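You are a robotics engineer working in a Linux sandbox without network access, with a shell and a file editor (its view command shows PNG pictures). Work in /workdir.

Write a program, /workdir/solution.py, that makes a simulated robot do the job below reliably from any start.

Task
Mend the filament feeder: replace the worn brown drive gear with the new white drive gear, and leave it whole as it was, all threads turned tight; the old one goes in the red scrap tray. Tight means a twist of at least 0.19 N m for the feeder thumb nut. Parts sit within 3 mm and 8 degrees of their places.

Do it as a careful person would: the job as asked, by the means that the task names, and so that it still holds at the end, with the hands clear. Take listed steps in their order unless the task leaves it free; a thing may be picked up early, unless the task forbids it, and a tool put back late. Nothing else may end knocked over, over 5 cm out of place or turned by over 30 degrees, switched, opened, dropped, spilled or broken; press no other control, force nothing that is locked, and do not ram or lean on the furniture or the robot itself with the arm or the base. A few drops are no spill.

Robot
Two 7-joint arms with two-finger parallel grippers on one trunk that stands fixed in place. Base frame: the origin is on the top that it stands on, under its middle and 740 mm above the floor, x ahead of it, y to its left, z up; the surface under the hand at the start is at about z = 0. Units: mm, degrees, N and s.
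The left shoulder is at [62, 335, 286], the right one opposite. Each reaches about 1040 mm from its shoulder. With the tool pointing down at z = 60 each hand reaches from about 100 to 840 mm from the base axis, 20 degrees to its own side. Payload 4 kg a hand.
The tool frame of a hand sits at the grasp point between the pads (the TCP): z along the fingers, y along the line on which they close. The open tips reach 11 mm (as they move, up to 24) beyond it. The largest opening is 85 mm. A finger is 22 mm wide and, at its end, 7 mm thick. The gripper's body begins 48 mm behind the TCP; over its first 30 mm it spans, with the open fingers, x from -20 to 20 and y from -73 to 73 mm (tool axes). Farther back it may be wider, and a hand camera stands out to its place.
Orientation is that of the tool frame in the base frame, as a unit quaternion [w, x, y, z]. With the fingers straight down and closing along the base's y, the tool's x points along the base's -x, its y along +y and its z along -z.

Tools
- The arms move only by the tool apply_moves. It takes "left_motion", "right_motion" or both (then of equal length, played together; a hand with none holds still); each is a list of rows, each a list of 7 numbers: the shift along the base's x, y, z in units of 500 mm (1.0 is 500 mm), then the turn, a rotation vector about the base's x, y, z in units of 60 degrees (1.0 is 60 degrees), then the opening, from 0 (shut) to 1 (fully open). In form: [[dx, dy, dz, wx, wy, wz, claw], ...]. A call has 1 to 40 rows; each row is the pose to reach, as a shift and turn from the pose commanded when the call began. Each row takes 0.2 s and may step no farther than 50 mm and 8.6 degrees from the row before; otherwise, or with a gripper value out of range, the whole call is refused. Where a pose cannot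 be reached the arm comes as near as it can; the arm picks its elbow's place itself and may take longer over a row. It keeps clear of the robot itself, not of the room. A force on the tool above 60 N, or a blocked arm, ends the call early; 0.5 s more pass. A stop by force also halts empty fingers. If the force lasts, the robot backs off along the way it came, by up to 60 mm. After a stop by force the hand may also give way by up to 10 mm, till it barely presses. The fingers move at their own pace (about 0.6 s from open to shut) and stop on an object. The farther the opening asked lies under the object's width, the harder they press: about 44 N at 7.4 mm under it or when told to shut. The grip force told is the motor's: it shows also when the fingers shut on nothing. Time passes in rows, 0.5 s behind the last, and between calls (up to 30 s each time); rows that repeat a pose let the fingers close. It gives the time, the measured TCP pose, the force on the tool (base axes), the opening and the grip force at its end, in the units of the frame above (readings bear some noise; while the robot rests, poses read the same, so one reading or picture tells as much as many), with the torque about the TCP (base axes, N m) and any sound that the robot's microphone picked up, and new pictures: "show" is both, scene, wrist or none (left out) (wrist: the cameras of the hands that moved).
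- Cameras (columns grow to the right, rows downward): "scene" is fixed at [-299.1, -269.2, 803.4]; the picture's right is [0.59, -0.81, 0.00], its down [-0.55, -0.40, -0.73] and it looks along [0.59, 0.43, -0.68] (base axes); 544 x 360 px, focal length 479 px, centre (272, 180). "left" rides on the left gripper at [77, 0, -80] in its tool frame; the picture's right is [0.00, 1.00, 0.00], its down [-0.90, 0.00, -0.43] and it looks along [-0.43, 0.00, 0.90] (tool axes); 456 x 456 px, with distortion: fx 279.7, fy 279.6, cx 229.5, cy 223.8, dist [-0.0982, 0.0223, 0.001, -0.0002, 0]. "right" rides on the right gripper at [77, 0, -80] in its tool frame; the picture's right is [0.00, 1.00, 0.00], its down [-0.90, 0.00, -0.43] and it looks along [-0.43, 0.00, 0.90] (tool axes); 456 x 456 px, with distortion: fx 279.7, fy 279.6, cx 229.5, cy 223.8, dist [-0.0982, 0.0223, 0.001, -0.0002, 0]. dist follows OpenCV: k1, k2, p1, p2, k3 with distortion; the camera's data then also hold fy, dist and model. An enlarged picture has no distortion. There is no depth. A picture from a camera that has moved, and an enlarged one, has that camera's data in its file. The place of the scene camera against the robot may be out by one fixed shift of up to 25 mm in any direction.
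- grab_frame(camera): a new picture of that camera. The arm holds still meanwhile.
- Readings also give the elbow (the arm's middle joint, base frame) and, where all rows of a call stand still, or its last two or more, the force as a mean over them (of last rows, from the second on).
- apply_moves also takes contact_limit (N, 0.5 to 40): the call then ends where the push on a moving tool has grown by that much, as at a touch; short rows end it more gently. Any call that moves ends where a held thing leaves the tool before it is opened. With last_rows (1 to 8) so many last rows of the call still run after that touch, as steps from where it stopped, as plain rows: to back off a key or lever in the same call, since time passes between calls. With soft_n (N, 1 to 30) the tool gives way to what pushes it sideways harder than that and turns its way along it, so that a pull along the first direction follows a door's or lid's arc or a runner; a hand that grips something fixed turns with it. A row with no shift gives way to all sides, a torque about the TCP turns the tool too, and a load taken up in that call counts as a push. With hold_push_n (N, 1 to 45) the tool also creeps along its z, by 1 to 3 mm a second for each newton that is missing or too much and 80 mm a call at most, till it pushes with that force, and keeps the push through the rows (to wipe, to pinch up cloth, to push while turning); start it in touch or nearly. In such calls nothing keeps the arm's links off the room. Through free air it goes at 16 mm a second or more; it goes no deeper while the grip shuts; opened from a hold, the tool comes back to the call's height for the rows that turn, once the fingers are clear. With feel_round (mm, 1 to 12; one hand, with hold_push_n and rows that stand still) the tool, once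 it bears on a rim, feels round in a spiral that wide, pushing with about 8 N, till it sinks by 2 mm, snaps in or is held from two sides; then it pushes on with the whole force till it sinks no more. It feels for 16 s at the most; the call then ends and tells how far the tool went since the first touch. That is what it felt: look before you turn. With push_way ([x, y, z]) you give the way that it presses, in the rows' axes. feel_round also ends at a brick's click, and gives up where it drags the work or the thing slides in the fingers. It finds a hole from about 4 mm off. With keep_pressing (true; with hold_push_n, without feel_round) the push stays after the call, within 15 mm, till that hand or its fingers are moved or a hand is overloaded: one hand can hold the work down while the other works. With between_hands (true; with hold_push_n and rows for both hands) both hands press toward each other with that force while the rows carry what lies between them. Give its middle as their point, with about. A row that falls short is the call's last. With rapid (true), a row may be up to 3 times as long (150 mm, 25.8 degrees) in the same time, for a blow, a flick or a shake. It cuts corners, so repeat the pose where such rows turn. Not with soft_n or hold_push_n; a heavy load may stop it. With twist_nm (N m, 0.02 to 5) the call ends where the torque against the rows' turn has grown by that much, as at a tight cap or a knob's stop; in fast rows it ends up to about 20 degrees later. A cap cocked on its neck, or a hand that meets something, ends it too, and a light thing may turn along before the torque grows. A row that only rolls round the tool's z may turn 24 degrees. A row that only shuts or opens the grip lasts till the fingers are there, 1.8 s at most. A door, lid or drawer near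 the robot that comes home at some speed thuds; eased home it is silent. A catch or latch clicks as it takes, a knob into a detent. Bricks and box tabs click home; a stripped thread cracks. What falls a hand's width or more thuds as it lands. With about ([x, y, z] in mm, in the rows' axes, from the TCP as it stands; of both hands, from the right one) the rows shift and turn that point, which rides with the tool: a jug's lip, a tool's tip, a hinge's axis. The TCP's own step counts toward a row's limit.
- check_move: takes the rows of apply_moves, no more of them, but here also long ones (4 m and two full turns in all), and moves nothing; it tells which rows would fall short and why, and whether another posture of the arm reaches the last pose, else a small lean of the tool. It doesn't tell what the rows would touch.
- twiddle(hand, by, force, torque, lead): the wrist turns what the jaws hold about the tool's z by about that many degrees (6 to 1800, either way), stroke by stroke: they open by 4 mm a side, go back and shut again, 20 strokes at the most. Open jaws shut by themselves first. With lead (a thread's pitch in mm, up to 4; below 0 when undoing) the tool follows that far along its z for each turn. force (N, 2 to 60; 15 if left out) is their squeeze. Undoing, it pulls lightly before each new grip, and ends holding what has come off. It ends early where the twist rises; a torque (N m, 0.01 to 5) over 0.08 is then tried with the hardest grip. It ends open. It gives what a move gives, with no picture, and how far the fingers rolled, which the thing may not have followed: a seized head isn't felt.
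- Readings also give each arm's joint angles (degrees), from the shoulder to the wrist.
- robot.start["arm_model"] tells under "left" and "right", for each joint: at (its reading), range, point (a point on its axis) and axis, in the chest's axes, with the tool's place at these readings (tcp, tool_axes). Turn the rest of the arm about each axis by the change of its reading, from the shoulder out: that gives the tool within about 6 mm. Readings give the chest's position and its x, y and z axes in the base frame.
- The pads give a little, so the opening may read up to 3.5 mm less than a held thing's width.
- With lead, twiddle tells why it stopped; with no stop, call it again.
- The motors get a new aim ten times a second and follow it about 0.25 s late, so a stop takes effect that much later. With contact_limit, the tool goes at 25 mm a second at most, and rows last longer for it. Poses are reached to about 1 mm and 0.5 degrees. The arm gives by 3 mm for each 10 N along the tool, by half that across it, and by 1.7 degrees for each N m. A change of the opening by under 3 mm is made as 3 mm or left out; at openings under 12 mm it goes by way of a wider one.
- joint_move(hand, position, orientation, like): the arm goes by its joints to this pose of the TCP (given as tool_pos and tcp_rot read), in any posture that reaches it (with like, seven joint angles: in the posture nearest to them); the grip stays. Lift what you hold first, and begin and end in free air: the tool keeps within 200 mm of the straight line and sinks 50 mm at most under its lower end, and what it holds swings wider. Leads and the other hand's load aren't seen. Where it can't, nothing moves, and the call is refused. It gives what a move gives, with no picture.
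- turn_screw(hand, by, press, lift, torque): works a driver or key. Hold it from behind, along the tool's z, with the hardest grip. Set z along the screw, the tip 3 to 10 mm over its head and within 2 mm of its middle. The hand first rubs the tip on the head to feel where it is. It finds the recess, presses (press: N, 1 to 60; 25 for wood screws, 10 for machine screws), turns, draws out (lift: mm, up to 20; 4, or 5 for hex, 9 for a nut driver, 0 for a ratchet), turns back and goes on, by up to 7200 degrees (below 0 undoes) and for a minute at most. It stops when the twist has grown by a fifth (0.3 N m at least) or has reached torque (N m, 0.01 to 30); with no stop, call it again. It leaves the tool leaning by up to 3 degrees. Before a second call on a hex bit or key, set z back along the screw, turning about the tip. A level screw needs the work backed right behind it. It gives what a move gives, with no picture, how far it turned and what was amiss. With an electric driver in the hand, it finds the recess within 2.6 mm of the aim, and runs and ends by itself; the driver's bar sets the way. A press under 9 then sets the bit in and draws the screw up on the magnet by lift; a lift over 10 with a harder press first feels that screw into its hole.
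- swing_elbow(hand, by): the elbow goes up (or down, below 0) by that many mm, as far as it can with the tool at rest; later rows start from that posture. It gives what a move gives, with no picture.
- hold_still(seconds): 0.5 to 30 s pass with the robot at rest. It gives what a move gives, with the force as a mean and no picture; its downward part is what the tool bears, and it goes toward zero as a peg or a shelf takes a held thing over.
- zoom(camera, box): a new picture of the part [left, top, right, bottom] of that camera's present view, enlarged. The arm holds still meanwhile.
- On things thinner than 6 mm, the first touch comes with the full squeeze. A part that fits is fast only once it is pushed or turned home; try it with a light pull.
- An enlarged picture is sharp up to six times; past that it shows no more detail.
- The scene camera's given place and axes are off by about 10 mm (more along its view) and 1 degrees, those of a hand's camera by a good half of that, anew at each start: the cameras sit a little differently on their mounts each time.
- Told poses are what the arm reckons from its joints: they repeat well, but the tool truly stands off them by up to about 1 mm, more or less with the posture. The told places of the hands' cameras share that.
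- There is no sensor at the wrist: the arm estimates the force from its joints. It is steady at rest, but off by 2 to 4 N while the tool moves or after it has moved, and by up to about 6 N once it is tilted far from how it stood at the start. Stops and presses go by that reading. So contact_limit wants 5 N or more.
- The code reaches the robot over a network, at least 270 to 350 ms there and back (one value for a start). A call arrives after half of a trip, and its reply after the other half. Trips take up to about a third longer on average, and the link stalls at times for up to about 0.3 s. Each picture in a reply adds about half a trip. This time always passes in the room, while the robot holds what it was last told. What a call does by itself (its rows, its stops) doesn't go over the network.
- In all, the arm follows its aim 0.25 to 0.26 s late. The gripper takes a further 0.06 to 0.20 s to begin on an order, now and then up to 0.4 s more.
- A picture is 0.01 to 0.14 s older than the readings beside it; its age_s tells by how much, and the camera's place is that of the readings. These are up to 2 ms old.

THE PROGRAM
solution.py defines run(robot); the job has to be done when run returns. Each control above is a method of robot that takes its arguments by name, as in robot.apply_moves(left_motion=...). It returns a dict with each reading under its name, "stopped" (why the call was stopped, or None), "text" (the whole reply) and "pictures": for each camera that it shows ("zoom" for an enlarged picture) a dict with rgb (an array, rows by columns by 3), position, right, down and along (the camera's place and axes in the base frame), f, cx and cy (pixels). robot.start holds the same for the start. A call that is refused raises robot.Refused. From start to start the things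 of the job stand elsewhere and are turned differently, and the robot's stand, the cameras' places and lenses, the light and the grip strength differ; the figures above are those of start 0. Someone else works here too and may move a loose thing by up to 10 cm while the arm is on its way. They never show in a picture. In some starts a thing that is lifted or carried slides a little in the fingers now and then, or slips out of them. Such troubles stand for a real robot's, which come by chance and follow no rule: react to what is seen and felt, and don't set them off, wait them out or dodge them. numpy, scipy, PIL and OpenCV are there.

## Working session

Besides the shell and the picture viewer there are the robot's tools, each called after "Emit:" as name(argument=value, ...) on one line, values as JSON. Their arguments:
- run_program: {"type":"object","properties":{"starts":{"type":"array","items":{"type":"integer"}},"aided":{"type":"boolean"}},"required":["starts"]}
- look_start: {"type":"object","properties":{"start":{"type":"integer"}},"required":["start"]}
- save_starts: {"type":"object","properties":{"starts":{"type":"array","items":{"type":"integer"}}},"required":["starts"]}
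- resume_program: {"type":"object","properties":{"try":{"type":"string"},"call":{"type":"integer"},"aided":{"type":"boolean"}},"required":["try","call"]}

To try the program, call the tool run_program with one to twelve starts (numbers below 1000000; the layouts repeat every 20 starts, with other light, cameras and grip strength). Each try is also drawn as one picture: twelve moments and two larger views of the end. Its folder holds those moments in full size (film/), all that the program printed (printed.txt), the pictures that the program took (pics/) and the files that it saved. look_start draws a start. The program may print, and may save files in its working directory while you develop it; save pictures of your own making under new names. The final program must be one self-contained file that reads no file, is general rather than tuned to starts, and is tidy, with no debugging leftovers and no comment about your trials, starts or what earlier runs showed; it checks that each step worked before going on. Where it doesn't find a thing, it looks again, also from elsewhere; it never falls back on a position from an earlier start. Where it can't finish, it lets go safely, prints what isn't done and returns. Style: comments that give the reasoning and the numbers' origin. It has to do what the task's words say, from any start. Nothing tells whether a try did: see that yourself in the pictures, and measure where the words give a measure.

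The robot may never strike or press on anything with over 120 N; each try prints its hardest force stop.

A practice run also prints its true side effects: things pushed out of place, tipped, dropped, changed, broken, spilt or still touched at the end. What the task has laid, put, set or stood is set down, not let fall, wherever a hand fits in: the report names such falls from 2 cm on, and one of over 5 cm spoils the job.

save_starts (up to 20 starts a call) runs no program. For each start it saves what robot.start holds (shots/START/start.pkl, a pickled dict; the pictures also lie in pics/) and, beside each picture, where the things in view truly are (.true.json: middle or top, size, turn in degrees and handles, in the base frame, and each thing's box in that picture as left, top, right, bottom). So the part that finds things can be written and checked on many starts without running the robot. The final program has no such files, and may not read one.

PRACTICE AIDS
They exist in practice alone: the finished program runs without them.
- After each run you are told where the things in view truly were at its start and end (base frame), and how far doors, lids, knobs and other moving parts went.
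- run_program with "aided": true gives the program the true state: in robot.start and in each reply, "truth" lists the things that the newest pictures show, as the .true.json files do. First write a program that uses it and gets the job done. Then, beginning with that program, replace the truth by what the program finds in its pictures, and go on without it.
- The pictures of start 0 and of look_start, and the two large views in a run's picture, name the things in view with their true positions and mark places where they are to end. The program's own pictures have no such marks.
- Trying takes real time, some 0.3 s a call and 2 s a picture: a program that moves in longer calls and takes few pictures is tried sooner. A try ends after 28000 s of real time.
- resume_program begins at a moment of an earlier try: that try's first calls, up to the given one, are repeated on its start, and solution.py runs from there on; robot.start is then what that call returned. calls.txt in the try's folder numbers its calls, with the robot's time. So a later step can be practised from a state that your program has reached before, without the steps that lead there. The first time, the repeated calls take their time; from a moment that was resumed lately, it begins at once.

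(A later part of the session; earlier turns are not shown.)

View /workdir/pics/a.png

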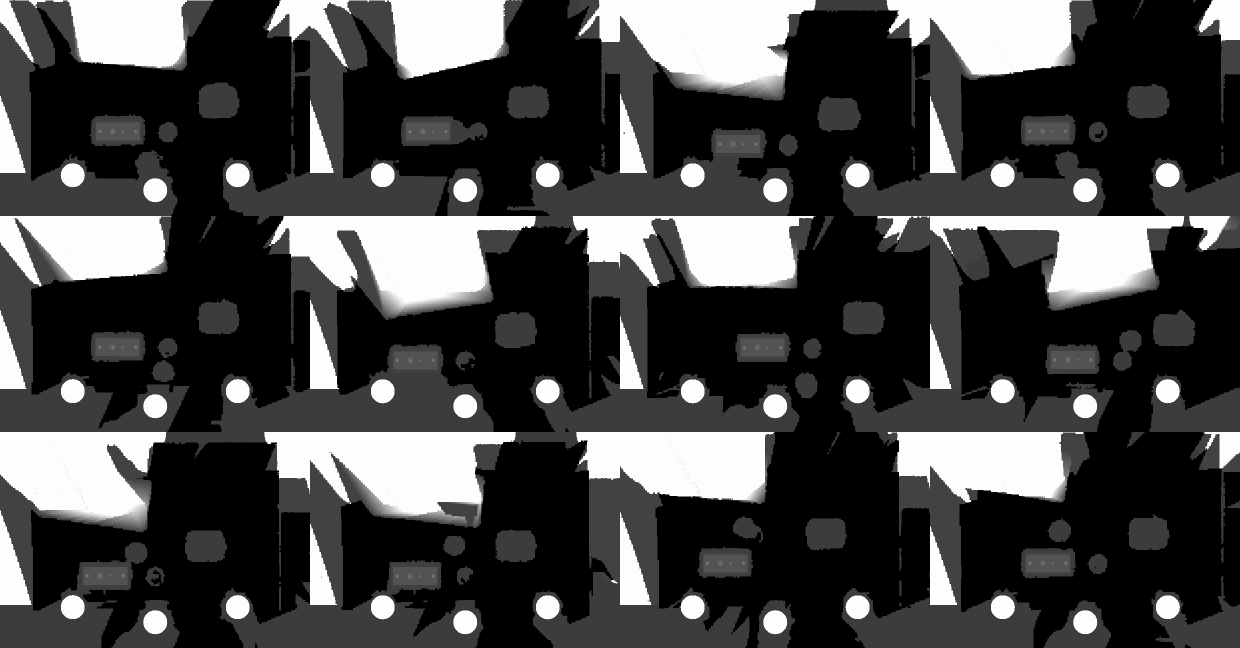

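```bash
cd /workdir; ls; ls src dev; wc -l src/*.py; cat src/a_head.py src/b_geometry.py src/c_view.py
```

```text
__pycache__
dev
pics
runs
shots
solution.py
src
start0
dev:
anyeval.py
anyset.py
base.py
build.sh
c1.py
c2.py
chaos.py
e1.py
e10.py
e11.py
e12.py
e13.py
e2.py
e3.py
e4.py
e5.py
e6.py
e7.py
e8.py
e9.py
ed.py
lib.py
m1.py
m2.py
m3.py
m4.py
m5.py
maps.py
mont.py
mount0.npy
resume.py
searcheval.py
show.py
t1.py
t2.py
t3.py
t4.py
t5.py
t6.py
t7.py
torque.py
wrap.py
x1.py

src:
a_head.py
b_geometry.py
c_view.py
d_parts.py
e_bench.py
f_arm.py
g_workplace.py
h_handling.py
i_job.py
    8 src/a_head.py
   98 src/b_geometry.py
  134 src/c_view.py
  244 src/d_parts.py
  114 src/e_bench.py
  221 src/f_arm.py
  376 src/g_workplace.py
  242 src/h_handling.py
  287 src/i_job.py
 1724 total
import math

import cv2
import numpy as np
from scipy import ndimage
from scipy.optimize import least_squares
from scipy.spatial.transform import Rotation



# ---------------------------------------------------------------------------
# Geometry (mm and degrees throughout)
# ---------------------------------------------------------------------------

UP = np.array([0.0, 0.0, 1.0])


def turn(axis, degrees):
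    return Rotation.from_euler(axis, degrees, degrees=True).as_matrix()


def from_vector(degrees):
    return Rotation.from_rotvec(degrees, degrees=True).as_matrix()


def to_vector(rotation):
    return Rotation.from_matrix(rotation).as_rotvec(degrees=True)


def wrap(angle, period=360.0):
    return (angle + period / 2) % period - period / 2


def heading(vector):
    return math.degrees(math.atan2(vector[1], vector[0]))


def tilt(rotation):
    """How far a thing's z axis leans from the upright."""
    return math.degrees(math.acos(np.clip(rotation[2, 2], -1, 1)))


def at_height(point, z):
    return np.array([point[0], point[1], z], float)


def gap(a, b):
    """Level distance of two points."""
    return math.hypot(a[0] - b[0], a[1] - b[1])


def around(reach, step):
    """Evenly spaced values from -reach to reach, zero among them."""
    count = math.ceil(reach / step)
    return np.arange(-count, count + 1) * step


def lattice(xs, ys, zs):
    """All combinations, as rows of x, y, z."""
    return np.stack(np.meshgrid(xs, ys, zs, indexing='ij'), -1).reshape(-1, 3).astype(float)


class Edges:
    """A wire model: points on a thing's edges, each with its edge's direction."""

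    def __init__(self, points, tangents):
        self.points, self.tangents = np.asarray(points, float), np.asarray(tangents, float)

    def __add__(self, other):
        return Edges(np.vstack([self.points, other.points]), np.vstack([self.tangents, other.tangents]))

    def placed(self, position, rotation=np.eye(3)):
        return Edges(self.points @ rotation.T + position, self.tangents @ rotation.T)

    def repeated(self, count):
        """With copies of itself evenly round the z axis."""
        return joined([self.placed(0, turn('z', 360 * k / count)) for k in range(count)])

    def only(self, keep):
        return Edges(self.points[keep], self.tangents[keep])


def joined(models):
    return sum(models[1:], models[0])


def ring(radius, z, x=0.0, count=32, flutes=0, depth=0.0):
    """A level circle, or with `flutes` a wave of that many crests that swings by `depth` about it."""
    a = np.arange(count) * 2 * math.pi / count
    outward, onward = np.c_[np.cos(a), np.sin(a), 0 * a], np.c_[-np.sin(a), np.cos(a), 0 * a]
    radii = (radius + depth * np.cos(flutes * a))[:, None]
    tangents = radii * onward - (depth * flutes * np.sin(flutes * a))[:, None] * outward
    return Edges(radii * outward + [x, 0, z], tangents / np.linalg.norm(tangents, axis=1, keepdims=True))


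def line(start, end, spacing=3.0):
    start, end = np.array(start, float), np.array(end, float)
    length = np.linalg.norm(end - start)
    count = max(1, round(length / spacing))
    share = (np.arange(count) + 0.5) / count
    return Edges(start + share[:, None] * (end - start), np.tile((end - start) / length, (count, 1)))


def frame(length, width, z):
    x, y = length / 2, width / 2
    return (line((-x, y, z), (x, y, z)) + line((x, -y, z), (x, y, z))).repeated(2)


# ---------------------------------------------------------------------------
# Pictures
# ---------------------------------------------------------------------------

def sample(image, pixels):
    """Bilinear values at pixel places [..., 2]; zero outside the picture."""
    flat = pixels.reshape(-1, 2).astype(np.float32)
    count = len(flat)
    flat = np.vstack([flat, np.zeros((-count % 1024, 2), np.float32)]).reshape(-1, 1024, 2)
    values = cv2.remap(image, flat, None, cv2.INTER_LINEAR)
    return values.reshape(-1, *image.shape[2:])[:count].reshape(*pixels.shape[:-1], *image.shape[2:])


class View:
    """A hand camera's picture, with the camera's true place.

    `mount` is the camera's error on its mount, in its own axes: a shift in mm
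    and a rotation vector in degrees.
    """

    def __init__(self, picture, mount):
        self.picture = picture
        self.rgb = np.ascontiguousarray(picture['rgb'])
        self.told_axes = np.column_stack([picture['right'], picture['down'], picture['along']])
        self.focal = np.array([picture['f'], picture.get('fy', picture['f'])])
        # The camera data count from a pixel's corner, arrays from its middle.
        self.centre = np.array([picture['cx'], picture['cy']]) - 0.5
        self.lens = picture.get('dist')
        self._tensor = None
        self.remount(mount)

    def remount(self, mount):
        self.mount = mount
        self.axes = self.told_axes @ from_vector(mount[3:6])
        self.position = np.asarray(self.picture['position']) + self.told_axes @ mount[:3]

    def reduced(self, scale):
        """This view with fewer pixels."""
        rgb = cv2.resize(self.rgb, None, fx=scale, fy=scale, interpolation=cv2.INTER_AREA)
        lengths = {key: scale * self.picture[key] for key in ('f', 'fy', 'cx', 'cy') if key in self.picture}
        return View(dict(self.picture, rgb=rgb, **lengths), self.mount)

    def project(self, points):
        local = (np.asarray(points, float) - self.position) @ self.axes
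        flat = local[..., :2] / np.maximum(local[..., 2:], 1.0)
        if self.lens is not None:
            k1, k2, p1, p2, k3 = self.lens
            x, y = flat[..., 0], flat[..., 1]
            r2 = np.minimum(x * x + y * y, 4.0)
            radial = 1 + r2 * (k1 + r2 * (k2 + r2 * k3))
            flat = np.stack([x * radial + 2 * p1 * x * y + p2 * (r2 + 2 * x * x),
                             y * radial + p1 * (r2 + 2 * y * y) + 2 * p2 * x * y], -1)
        return flat * self.focal + self.centre

    def inside(self, pixels, margin=2):
        rows, columns = self.rgb.shape[:2]
        return ((pixels >= margin) & (pixels <= [columns - 1 - margin, rows - 1 - margin])).all(-1)

    def pixel_size(self, point):
        """mm that one pixel spans at this point."""
        return float((np.asarray(point) - self.position) @ self.axes[:, 2]) / self.focal[0]

    def trace(self, edges):
        """Where a wire model lies in the picture, and its normals there."""
        pixels = self.project(edges.points)
        along = self.project(edges.points + 0.1 * edges.tangents) - pixels
        along /= np.linalg.norm(along, axis=1, keepdims=True) + 1e-9
        return pixels, np.c_[-along[:, 1], along[:, 0]]

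    def gradients(self):
        """Each colour's slope to the right and downward, in grey levels a pixel."""
        # The root evens out the contrast of black and of white parts.
        image = cv2.GaussianBlur(16 * np.sqrt(self.rgb.astype(np.float32) + 8), (0, 0), 0.8)
        return cv2.Sobel(image, cv2.CV_32F, 1, 0, scale=1 / 8), cv2.Sobel(image, cv2.CV_32F, 0, 1, scale=1 / 8)

    def edge_strength(self, pixels, normals):
        """The colour slope across `normals` less the slope along them."""
        if self._tensor is None:
            dx, dy = self.gradients()
            self._tensor = np.dstack([(dx * dx).mean(2), (dx * dy).mean(2), (dy * dy).mean(2)])
        xx, xy, yy = np.moveaxis(sample(self._tensor, pixels), -1, 0)
        nx, ny = normals[..., 0], normals[..., 1]
        across = np.maximum(xx * nx * nx + 2 * xy * nx * ny + yy * ny * ny, 0)
        return np.maximum(np.sqrt(across) - np.sqrt(np.maximum(xx + yy - across, 0)), 0)

    def match(self, edges, shifts=np.zeros((1, 3))):
        """How well a wire model lies on edges, from 0 to 1, at each of these shifts."""
        _, normals = self.trace(edges)
        scores = []
        for part in np.array_split(shifts, 1 + len(shifts) // 2000):
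            strength = self.edge_strength(self.project(edges.points + part[:, None]), normals)
            # Saturation keeps a few strong edges from outvoting a whole faint outline.
            scores.append((strength / (strength + 4.0)).mean(1))
        return np.concatenate(scores)

    def search(self, edges, reach):
        """The level shift, within `reach` mm, that lays a wire model best on the picture."""
        step = 1.4 * self.pixel_size(edges.points.mean(0))
        shifts = lattice(around(reach, step), around(reach, step), [0])
        return shifts[self.match(edges, shifts).argmax()]

    def nearest_edges(self, edges, window):
        """For each model point the edge within `window` pixels: place, normal and weight."""
        pixels, normals = self.trace(edges)
        offsets = np.arange(-window, window + 0.01, 0.25)
        strength = self.edge_strength(pixels[:, None] + offsets[:, None] * normals[:, None], normals[:, None])
        strength = ndimage.gaussian_filter1d(strength, 1.5, axis=1, mode='nearest')
        best = strength.argmax(1)
        peak = strength[np.arange(len(best)), best]
        found = (best > 0) & (best < len(offsets) - 1) & self.inside(pixels)
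        return pixels + offsets[best, None] * normals, normals, found * peak / (peak + 4.0)


def fit_edges(model, start, spread, windows=(4, 3, 2, 2)):
    """Least-squares fit of wire models to pictures.

    `model(values)` gives a list of (view, edges). `spread` says how far each
    value is likely to lie from `start`; it only holds those values that the
    pictures leave open.
    """
    start = np.array(start, float)
    values = start.copy()
    for window in windows:
        targets = [view.nearest_edges(edges, window) for view, edges in model(values)]

        def misses(trial):
            parts = [weight * ((view.project(edges.points) - place) * normal).sum(1)
                     for (view, edges), (place, normal, weight) in zip(model(trial), targets)]
            return np.concatenate(parts + [(trial - start) / spread])

        values = least_squares(misses, values, loss='soft_l1', f_scale=0.4, max_nfev=12).x
    return values
```

```bash
cd /workdir; cat src/d_parts.py src/e_bench.py
```

```text
# ---------------------------------------------------------------------------
# The things of the job. Sizes were measured in enlarged hand-camera pictures;
# each thing's z runs up from its foot.
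# ---------------------------------------------------------------------------

class Shape:
    """What a thing looks like.

    A turned thing is made of `drums` (radius, bottom, top), which hide its
    farther edges; its flutes or teeth repeat every `period` degrees. An oblong
    thing is made of `boxes` (length, width, top), the largest first. `in_hand` is
    how well the wires match at least when they lie right on the part in the fingers.
    """

    def __init__(self, wires, height, drums=(), period=None, boxes=(), in_hand=0.5):
        self.wires, self.height, self.drums, self.period, self.boxes = wires, height, drums, period, boxes
        self.in_hand = in_hand
        self.middle = np.array([0, 0, height / 2])
        self.radius = float(np.hypot(*wires.points[:, :2].T).max())

    def spins(self):
        """Turns about z, close enough together that one of them lays the flutes or teeth right."""
        return [0.0] if self.period is None else np.arange(5) * self.period / 5

    def attitudes(self):
        """Rotations that cover all the ways in which the thing may come to lie."""
        if self.boxes:
            return [turn('z', yaw) @ turn('y', pitch) @ turn('x', roll)
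                    for yaw in range(0, 180, 5) for pitch in (0, -15, 15) for roll in (0, -25, 25)]
        return [turn('z', yaw) @ turn('y', tipped) for tipped in range(0, 181, 15)
                for yaw in np.linspace(0, 360, 1 + int(23 * math.sin(math.radians(tipped))), endpoint=False)]

    def blurred(self):
        """The thing as a coarse picture shows it: flutes and teeth melt into plain rims."""
        if self.boxes:
            return self
        widest = max(self.drums)[0]
        rims = [ring((radius + self.radius) / 2 if radius == widest else radius + 0.3, z, count=24)
                for radius, bottom, top in self.drums for z in (bottom, top)]
        return Shape(joined(rims), self.height, self.drums)

    def either_way_up(self, position, rotation):
        """A pose, and for a turned thing also the one that has its widest drum in the same place but reversed."""
        yield position, rotation
        if self.drums:
            _, bottom, top = max(self.drums)
            yield position + (bottom + top) * rotation[:, 2], rotation @ turn('x', 180)

    def bulk(self):
        """Points that span the thing."""
        if self.boxes:
            length, width, _ = self.boxes[0]
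            return lattice(around(length / 2, length / 24), around(width / 2, width / 8), [0, self.height])
        return np.vstack([self.wires.points[::3]] + [ring(radius, bottom).points for radius, bottom, _ in self.drums])

    def seen_from(self, view, position, rotation):
        """The edges, in the thing's own axes, that this view can see."""
        eye = (view.position - position) @ rotation
        wires = self.wires
        if math.hypot(*eye[:2]) > abs(eye[2]):
            # From the side, the drums' outlines count as well.
            for radius, bottom, top in self.drums:
                side = line((0, radius + 0.3, bottom), (0, radius + 0.3, top), 1.0).repeated(2)
                wires += side.placed(0, turn('z', heading(eye)))
        start, ray = wires.points, eye - wires.points
        a = (ray[:, :2] ** 2).sum(1) + 1e-9
        b = (ray[:, :2] * start[:, :2]).sum(1) / a
        hidden = np.zeros(len(start), bool)
        for radius, bottom, top in self.drums:
            # The stretches of each sight line inside the drum's wall and between its faces.
            half = np.sqrt(np.maximum(b * b - ((start[:, :2] ** 2).sum(1) - radius ** 2) / a, 0))
            faces = (np.array([[bottom + 0.2], [top - 0.2]]) - start[:, 2]) / (ray[:, 2] + 1e-9)
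            hidden |= np.maximum(np.maximum(-b - half, faces.min(0)), 0) < np.minimum(-b + half, faces.max(0))
            # Flutes and teeth stand out from a drum; they hide their own far ends where the sight line runs inward.
            if self.period and radius == max(self.drums)[0] and not bottom < eye[2] < top:
                hidden |= (abs(start[:, 2] - (bottom if eye[2] > top else top)) < 1) & (b < 0)
        return wires.only(~hidden & view.inside(view.project(start @ rotation.T + position)))


def fluted(radius, depth, flutes, *heights):
    return joined([ring(radius, z, count=6 * flutes, flutes=flutes, depth=depth) for z in heights])


WHEEL = Shape(fluted(15.2, 0.8, 12, 10, 19) + ring(8, 0) + ring(3.1, 0, count=16) + ring(3.1, 19, count=16),
              19, [(7.7, 0, 10), (14.2, 10, 19)], 30)
NUT = Shape(fluted(12.0, 0.4, 20, 5, 14) + ring(3.2, 14, count=48) + ring(4.2, 0) + ring(7.2, 0)
            + ring(7.5, 5),
            14, [(7.2, 0, 5), (11.4, 5, 14)], 18)
BEARING = Shape(joined([ring(9.3, z, count=48) for z in (0.6, 6.4)] + [ring(r, z) for r in (4.55, 5.5) for z in (0, 7)])
                + ring(11, 0.5), 7, [(10.6, 0.5, 6.4)])
TOOTH = joined([line((28.5, 1.3 * side, z), (31.5, 0.7 * side, z)) for side in (1, -1) for z in (14.7, 21.5)])
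GEAR = Shape(TOOTH.repeated(30) + ring(4.1, 32, count=48) + ring(9.4, 32, count=48) + ring(27.2, 22.2, count=60)
             + ring(4.1, 0) + ring(8, 0) + ring(27.2, 14, count=60),
             32, [(7.7, 0, 14), (27, 14, 22.2), (9.1, 22.2, 32)], 12, in_hand=0.33)
# Rails hide the middle of the cover's long edges.
COVER_RIM = frame(168, 40, 5)
COVER_RIM = COVER_RIM.only(abs(COVER_RIM.points[:, 0]) > 47)
COVER = Shape(COVER_RIM + (ring(4.4, 5, 20, 20) + ring(3.7, 5, 72, 16)).repeated(2), 12,
              boxes=[(168, 40, 5), (88, 40, 12)])
TRAY = Shape(frame(120, 100, 28), 28, boxes=[(120, 100, 28)])
TRAY_FLOOR = 4.0

# The feeder's own axes: x along the cover, toward the wheel, from under the cover's middle.
WHEEL_TOP = ring(15.2, 103, 20, 40)
FEEDER_END = (COVER_RIM.only(COVER_RIM.points[:, 0] > 0).placed([0, 0, 74])
              + ring(12, 93, 72) + ring(3.2, 93, 72, 20))
FEEDER_PIECES = [WHEEL_TOP, FEEDER_END, FEEDER_END.placed(0, turn('z', 180))]
CLOSED_FEEDER = joined(FEEDER_PIECES) + ring(4.4, 79, -20, 24)
# Its fixed parts, as boxes (length, width, top) and as posts (x, radius, top).
FEEDER_BOXES = [(190, 100, 7), (176, 72, 34)]
FEEDER_POSTS = [(-20, 4, 78), (20, 12, 57), (20, 3, 98), (72, 7, 74), (-72, 7, 74), (72, 3, 86), (-72, 3, 86)]


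# Pictures give a small thing's tilt to about 6 degrees.
UPRIGHT = 8


class Thing:
    """A loose thing, and where it was last known to be."""

    def __init__(self, name, shape, colour):
        self.name, self.shape, self.colour = name, shape, colour
        self.position, self.rotation = None, np.eye(3)
        self.mounted = False  # on its shaft or stud
        self.dropped = False  # it left the fingers, so it may lie any way up

    @property
    def middle(self):
        return self.position + self.rotation @ self.shape.middle

    @property
    def tipped(self):
        return tilt(self.rotation) > UPRIGHT

    def bulk(self):
        return self.shape.bulk() @ self.rotation.T + self.position


class Post:
    """A shaft or stud at `station` along the feeder, which ends at the height `top`.

    The arm's and the camera's errors change with the posture, but they repeat. So
    the post's `place` is noted anew when a part is gripped on it, along with the
    hand's `bearing`, and parts go back on at that place and bearing.
    """

    def __init__(self, station, top):
        self.station, self.top = station, top
        self.place, self.bearing = None, None


class Part(Thing):
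    """A part of the feeder.

    A light push takes its foot down its `post` to `rest`; it is home at `seat`.
    It is gripped across `width`, with the fingertips `tips` over its foot.
    """

    def __init__(self, name, shape, colour, post, rest, seat, width, tips):
        super().__init__(name, shape, colour)
        self.post, self.rest, self.seat = post, rest, seat
        self.width, self.tips = width, tips

    @property
    def span(self):
        """The width that the fingers take: a turned part that has tipped over is gripped by its widest rim."""
        return 2 * self.shape.radius if self.tipped and self.shape.drums else self.width


def best_pose(shape, view, position, rotations, shifts):
    """Of these rotations about the thing's middle, and these shifts, the pose that matches best."""
    middle = position + rotations[0] @ shape.middle
    best = (-1.0, position, rotations[0])
    for rotation in rotations:
        foot = middle - rotation @ shape.middle
        wires = shape.seen_from(view, foot, rotation)
        if len(wires.points) >= 20:
            scores = view.match(wires.placed(foot, rotation), shifts)
            if scores.max() > best[0]:
                best = (float(scores.max()), foot + shifts[scores.argmax()], rotation)
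    return best


def any_pose(shape, views, near):
    """The pose of a thing that lies any way up within some 20 mm of a point; gives (match, position, rotation).

    Each attitude is first tried in coarse pictures, where the thing is 24 pixels across.
    """
    plain, pixel = shape.blurred(), min(shape.radius, 40) / 12
    coarse = [view.reduced(min(1.0, view.pixel_size(near) / pixel)) for view in views]
    steps = around(20, pixel)
    level, space = lattice(steps, steps, [0]), lattice(steps, steps, around(24, 1.5 * pixel))
    # To a view, a shift upward looks like a level shift away from the camera, so one level search serves all heights.
    sights = [near - view.position for view in coarse]
    lookups = [((space - np.outer(space[:, 2] / sight[2], sight))[:, :2] - steps[0]).T / pixel for sight in sights]
    guesses = []
    for rotation in shape.attitudes():
        foot, total = near - rotation @ shape.middle, 0
        for view, lookup in zip(coarse, lookups):
            scores = view.match(plain.seen_from(view, foot, rotation).placed(foot, rotation), level)
            total = total + ndimage.map_coordinates(scores.reshape(len(steps), -1), lookup, order=1)
        guesses.append((total.max(), foot + space[total.argmax()], rotation))
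    # Three views agree to half a millimetre only, so pictures 2.5 times as fine are as good as any.
    finer = [view.reduced(min(1.0, 2.5 * view.pixel_size(near) / pixel)) for view in views]
    # Lying flat, the first attitude, is so common that it is always followed up, and held to.
    guesses, fits = guesses[:1] + sorted(guesses[1:], key=lambda guess: -guess[0])[:3], []
    for (_, *guess), tipping in zip(guesses, (0.01, 8, 8, 8)):
        spread = [3, 3, 3, tipping, tipping, 8]
        for position, rotation in shape.either_way_up(*fit_pose(plain, coarse, *guess, spread)[1:]):
            fits += [fit_pose(shape, finer, position, rotation @ turn('z', spin), spread) for spin in shape.spins()[::2]]

    def credit(fit):
        # A hub hardly shows against its own disc, but the dark mouth of the bore tells on which side it is.
        wires = [shape.seen_from(view, *fit[1:]) for view in finer]
        mouths = [seen.only(np.hypot(*seen.points[:, :2].T) < 4.5).placed(*fit[1:]) for seen in wires]
        shown = [view.match(mouth)[0] for view, mouth in zip(finer, mouths) if len(mouth.points)]
        return fit[0] + 0.3 * np.mean(shown or [0])

    # Nothing lies under the table's top.
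    fits = [fit for fit in fits if (shape.bulk() @ fit[2].T + fit[1])[:, 2].min() > -3]
    return max(fits, key=credit, default=(0.0, near, np.eye(3)))


def fit_pose(shape, views, position, rotation, spread, axes=np.eye(3)):
    """Refines a pose; gives (match, position, rotation).

    `spread` is how far it may shift along, and turn about, each of `axes`.
    """
    wires = [shape.seen_from(view, position, rotation) for view in views]
    if min(len(seen.points) for seen in wires) < 20:
        return 0.0, position, rotation

    def pose(values):
        turned = from_vector(axes @ values[3:]) @ rotation
        return position + axes @ values[:3] + (rotation - turned) @ shape.middle, turned

    def model(values):
        placing = pose(values)
        return [(view, seen.placed(*placing)) for view, seen in zip(views, wires)]

    values = fit_edges(model, np.zeros(6), np.array(spread, float))
    return (float(np.median([view.match(edges)[0] for view, edges in model(values)])), *pose(values))


# ---------------------------------------------------------------------------
# The bench from above: colours, free table, and how high things stand
# ---------------------------------------------------------------------------

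class Grid:
    """Level cells over a part of the bench: rows along x, columns along y."""

    def __init__(self, low, high, step):
        self.low, self.step = np.array(low[:2], float), step
        xs, ys = (np.arange(low[k], high[k] + step / 2, step) for k in range(2))
        self.shape = (len(xs), len(ys))
        self.cells = lattice(xs, ys, [0]).reshape(*self.shape, 3)

    def index(self, points):
        cell = np.rint((np.asarray(points)[..., :2] - self.low) / self.step).astype(int)
        return tuple(np.clip(cell[..., k], 0, self.shape[k] - 1) for k in range(2))

    def flatten(self, view, image, z):
        """An image of this view as it would look from straight above, for things at height z (one for all cells, or one each)."""
        return sample(image, view.project(self.cells + np.multiply.outer(z, UP)))

    def disc(self, centre, radius):
        return np.hypot(self.cells[..., 0] - centre[0], self.cells[..., 1] - centre[1]) <= radius

    def box(self, centre, angle, length, width):
        local = (self.cells - at_height(centre, 0)) @ turn('z', angle)
        return (abs(local[..., 0]) <= length / 2) & (abs(local[..., 1]) <= width / 2)


# All that the arm can get at in front of the robot, and a hand's width round it.
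BENCH = Grid((-100, -620), (760, 620), 2.0)
# Over the leaflet on its stand (266 mm), the tallest thing on the bench.
TALL = 280

# Hue and its tolerance (degrees), least and most saturation. The bounds leave
# room for the light's colour cast.
HUES = {'red': (-3, 14, 0.5, 1.0), 'orange': (19, 10, 0.55, 1.0), 'yellow': (44, 12, 0.45, 1.0),
        'brown': (27, 12, 0.33, 0.68), 'dark red': (0, 18, 0.35, 1.0)}


def coloured(view, colour):
    """For each pixel, from 0 to 1, whether it has this colour."""
    hue, saturation, value = np.moveaxis(cv2.cvtColor(view.rgb.astype(np.float32) / 255, cv2.COLOR_RGB2HSV), -1, 0)
    if colour in HUES:
        middle, spread, least, most = HUES[colour]
        return ((abs(wrap(hue - middle)) <= spread) & (saturation >= least) & (saturation <= most)
                & (value > 0.15)).astype(np.float32)
    # Black and white go by the grey table, which fills most of any picture's lighter half.
    share = value / np.percentile(value, 65)
    ramp = (share - 0.95) / 0.3 if colour == 'white' else (0.75 - share) / 0.25
    return (np.clip(ramp, 0, 1) * (saturation < 0.35)).astype(np.float32)


def bare_table(view):
    """The pixels that show table: the largest stretch that no sharp edge crosses."""
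    dx, dy = view.gradients()
    slope = np.sqrt((dx * dx + dy * dy).mean(2))
    # The table's grain and the camera's noise set the median; outlines stand well over it.
    floor = max(0.7, np.median(slope))
    labels, _ = ndimage.label(slope > 2.6 * floor, np.ones((3, 3)))
    edges = np.isin(labels, labels[slope > 5.5 * floor])
    # Edges are widened by 5 pixels to seal their gaps, and the table then gets 4 of them back.
    labels, _ = ndimage.label(ndimage.distance_transform_edt(~edges) > 5)
    table = labels == 1 + np.bincount(labels.ravel())[1:].argmax()
    return (ndimage.distance_transform_edt(~table) <= 4).astype(np.float32)


def carve(views):
    """How high anything can stand in each cell of the bench.

    Where a view sees table through a point in the air, that point is empty. What
    no view has seen through counts as tall.
    """
    coarse = Grid(BENCH.low, BENCH.cells[-1, -1], 2 * BENCH.step)
    tables = [bare_table(view) for view in views]
    heights = np.full(coarse.shape, TALL, np.float32)
    unseen = np.ones(coarse.shape, bool)
    for z in range(0, TALL, 10):
        points = coarse.cells[unseen] + z * UP
        votes = np.sum([sample(table, view.project(points)) > 0.5 for view, table in zip(views, tables)], 0)
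        # One view alone may miss a flat grey thing, so bare table takes two.
        empty = votes >= (2 if z == 0 else 1)
        heights[coarse.index(points[empty])] = z
        unseen[coarse.index(points[empty])] = False
    return heights[coarse.index(BENCH.cells)]


def rectangles(view, colour, z, length, width):
    """Centre and heading of each patch of this colour that has about this size at height z."""
    mask = BENCH.flatten(view, coloured(view, colour), z) > 0.5
    # Closing bridges what stands on the patch, such as the wheel on the cover.
    labels, _ = ndimage.label(cv2.morphologyEx(mask.astype(np.uint8), cv2.MORPH_CLOSE, np.ones((7, 7))))
    for label in np.flatnonzero(np.bincount(labels.ravel())[1:] * BENCH.step ** 2 > 0.4 * length * width) + 1:
        centre, sides, angle = cv2.minAreaRect(BENCH.cells[labels == label][:, :2].astype(np.float32))
        # A seen side wall makes a patch larger, a blurred rim smaller.
        if -14 < max(sides) - length < 24 and -10 < min(sides) - width < 28:
            yield at_height(centre, 0), angle + (90 if sides[1] > sides[0] else 0)


def patches(views, colour, radius, z, weights):
    """Places, the likeliest first, where a patch of this colour and radius stands out at the cells' heights z."""
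    size, scores = radius / BENCH.step, []
    for view in views:
        mask = BENCH.flatten(view, coloured(view, colour), z) * weights
        # Blurred by half its radius, even an oblong has one peak, at its middle.
        inner, outer = (cv2.GaussianBlur(mask, (0, 0), share * size, borderType=cv2.BORDER_CONSTANT)
                        for share in (0.5, 1.0))
        scores.append(np.maximum(inner - outer, 0))
    # Two views must agree where there are two, which fades what lies at other heights.
    score = np.sort(scores, 0)[-2:].mean(0)
    peaks = (score == ndimage.maximum_filter(score, round(2 * size))) & (score > 0.04)
    return (BENCH.cells[peaks] + np.outer(z[peaks], UP))[np.argsort(-score[peaks])]
```

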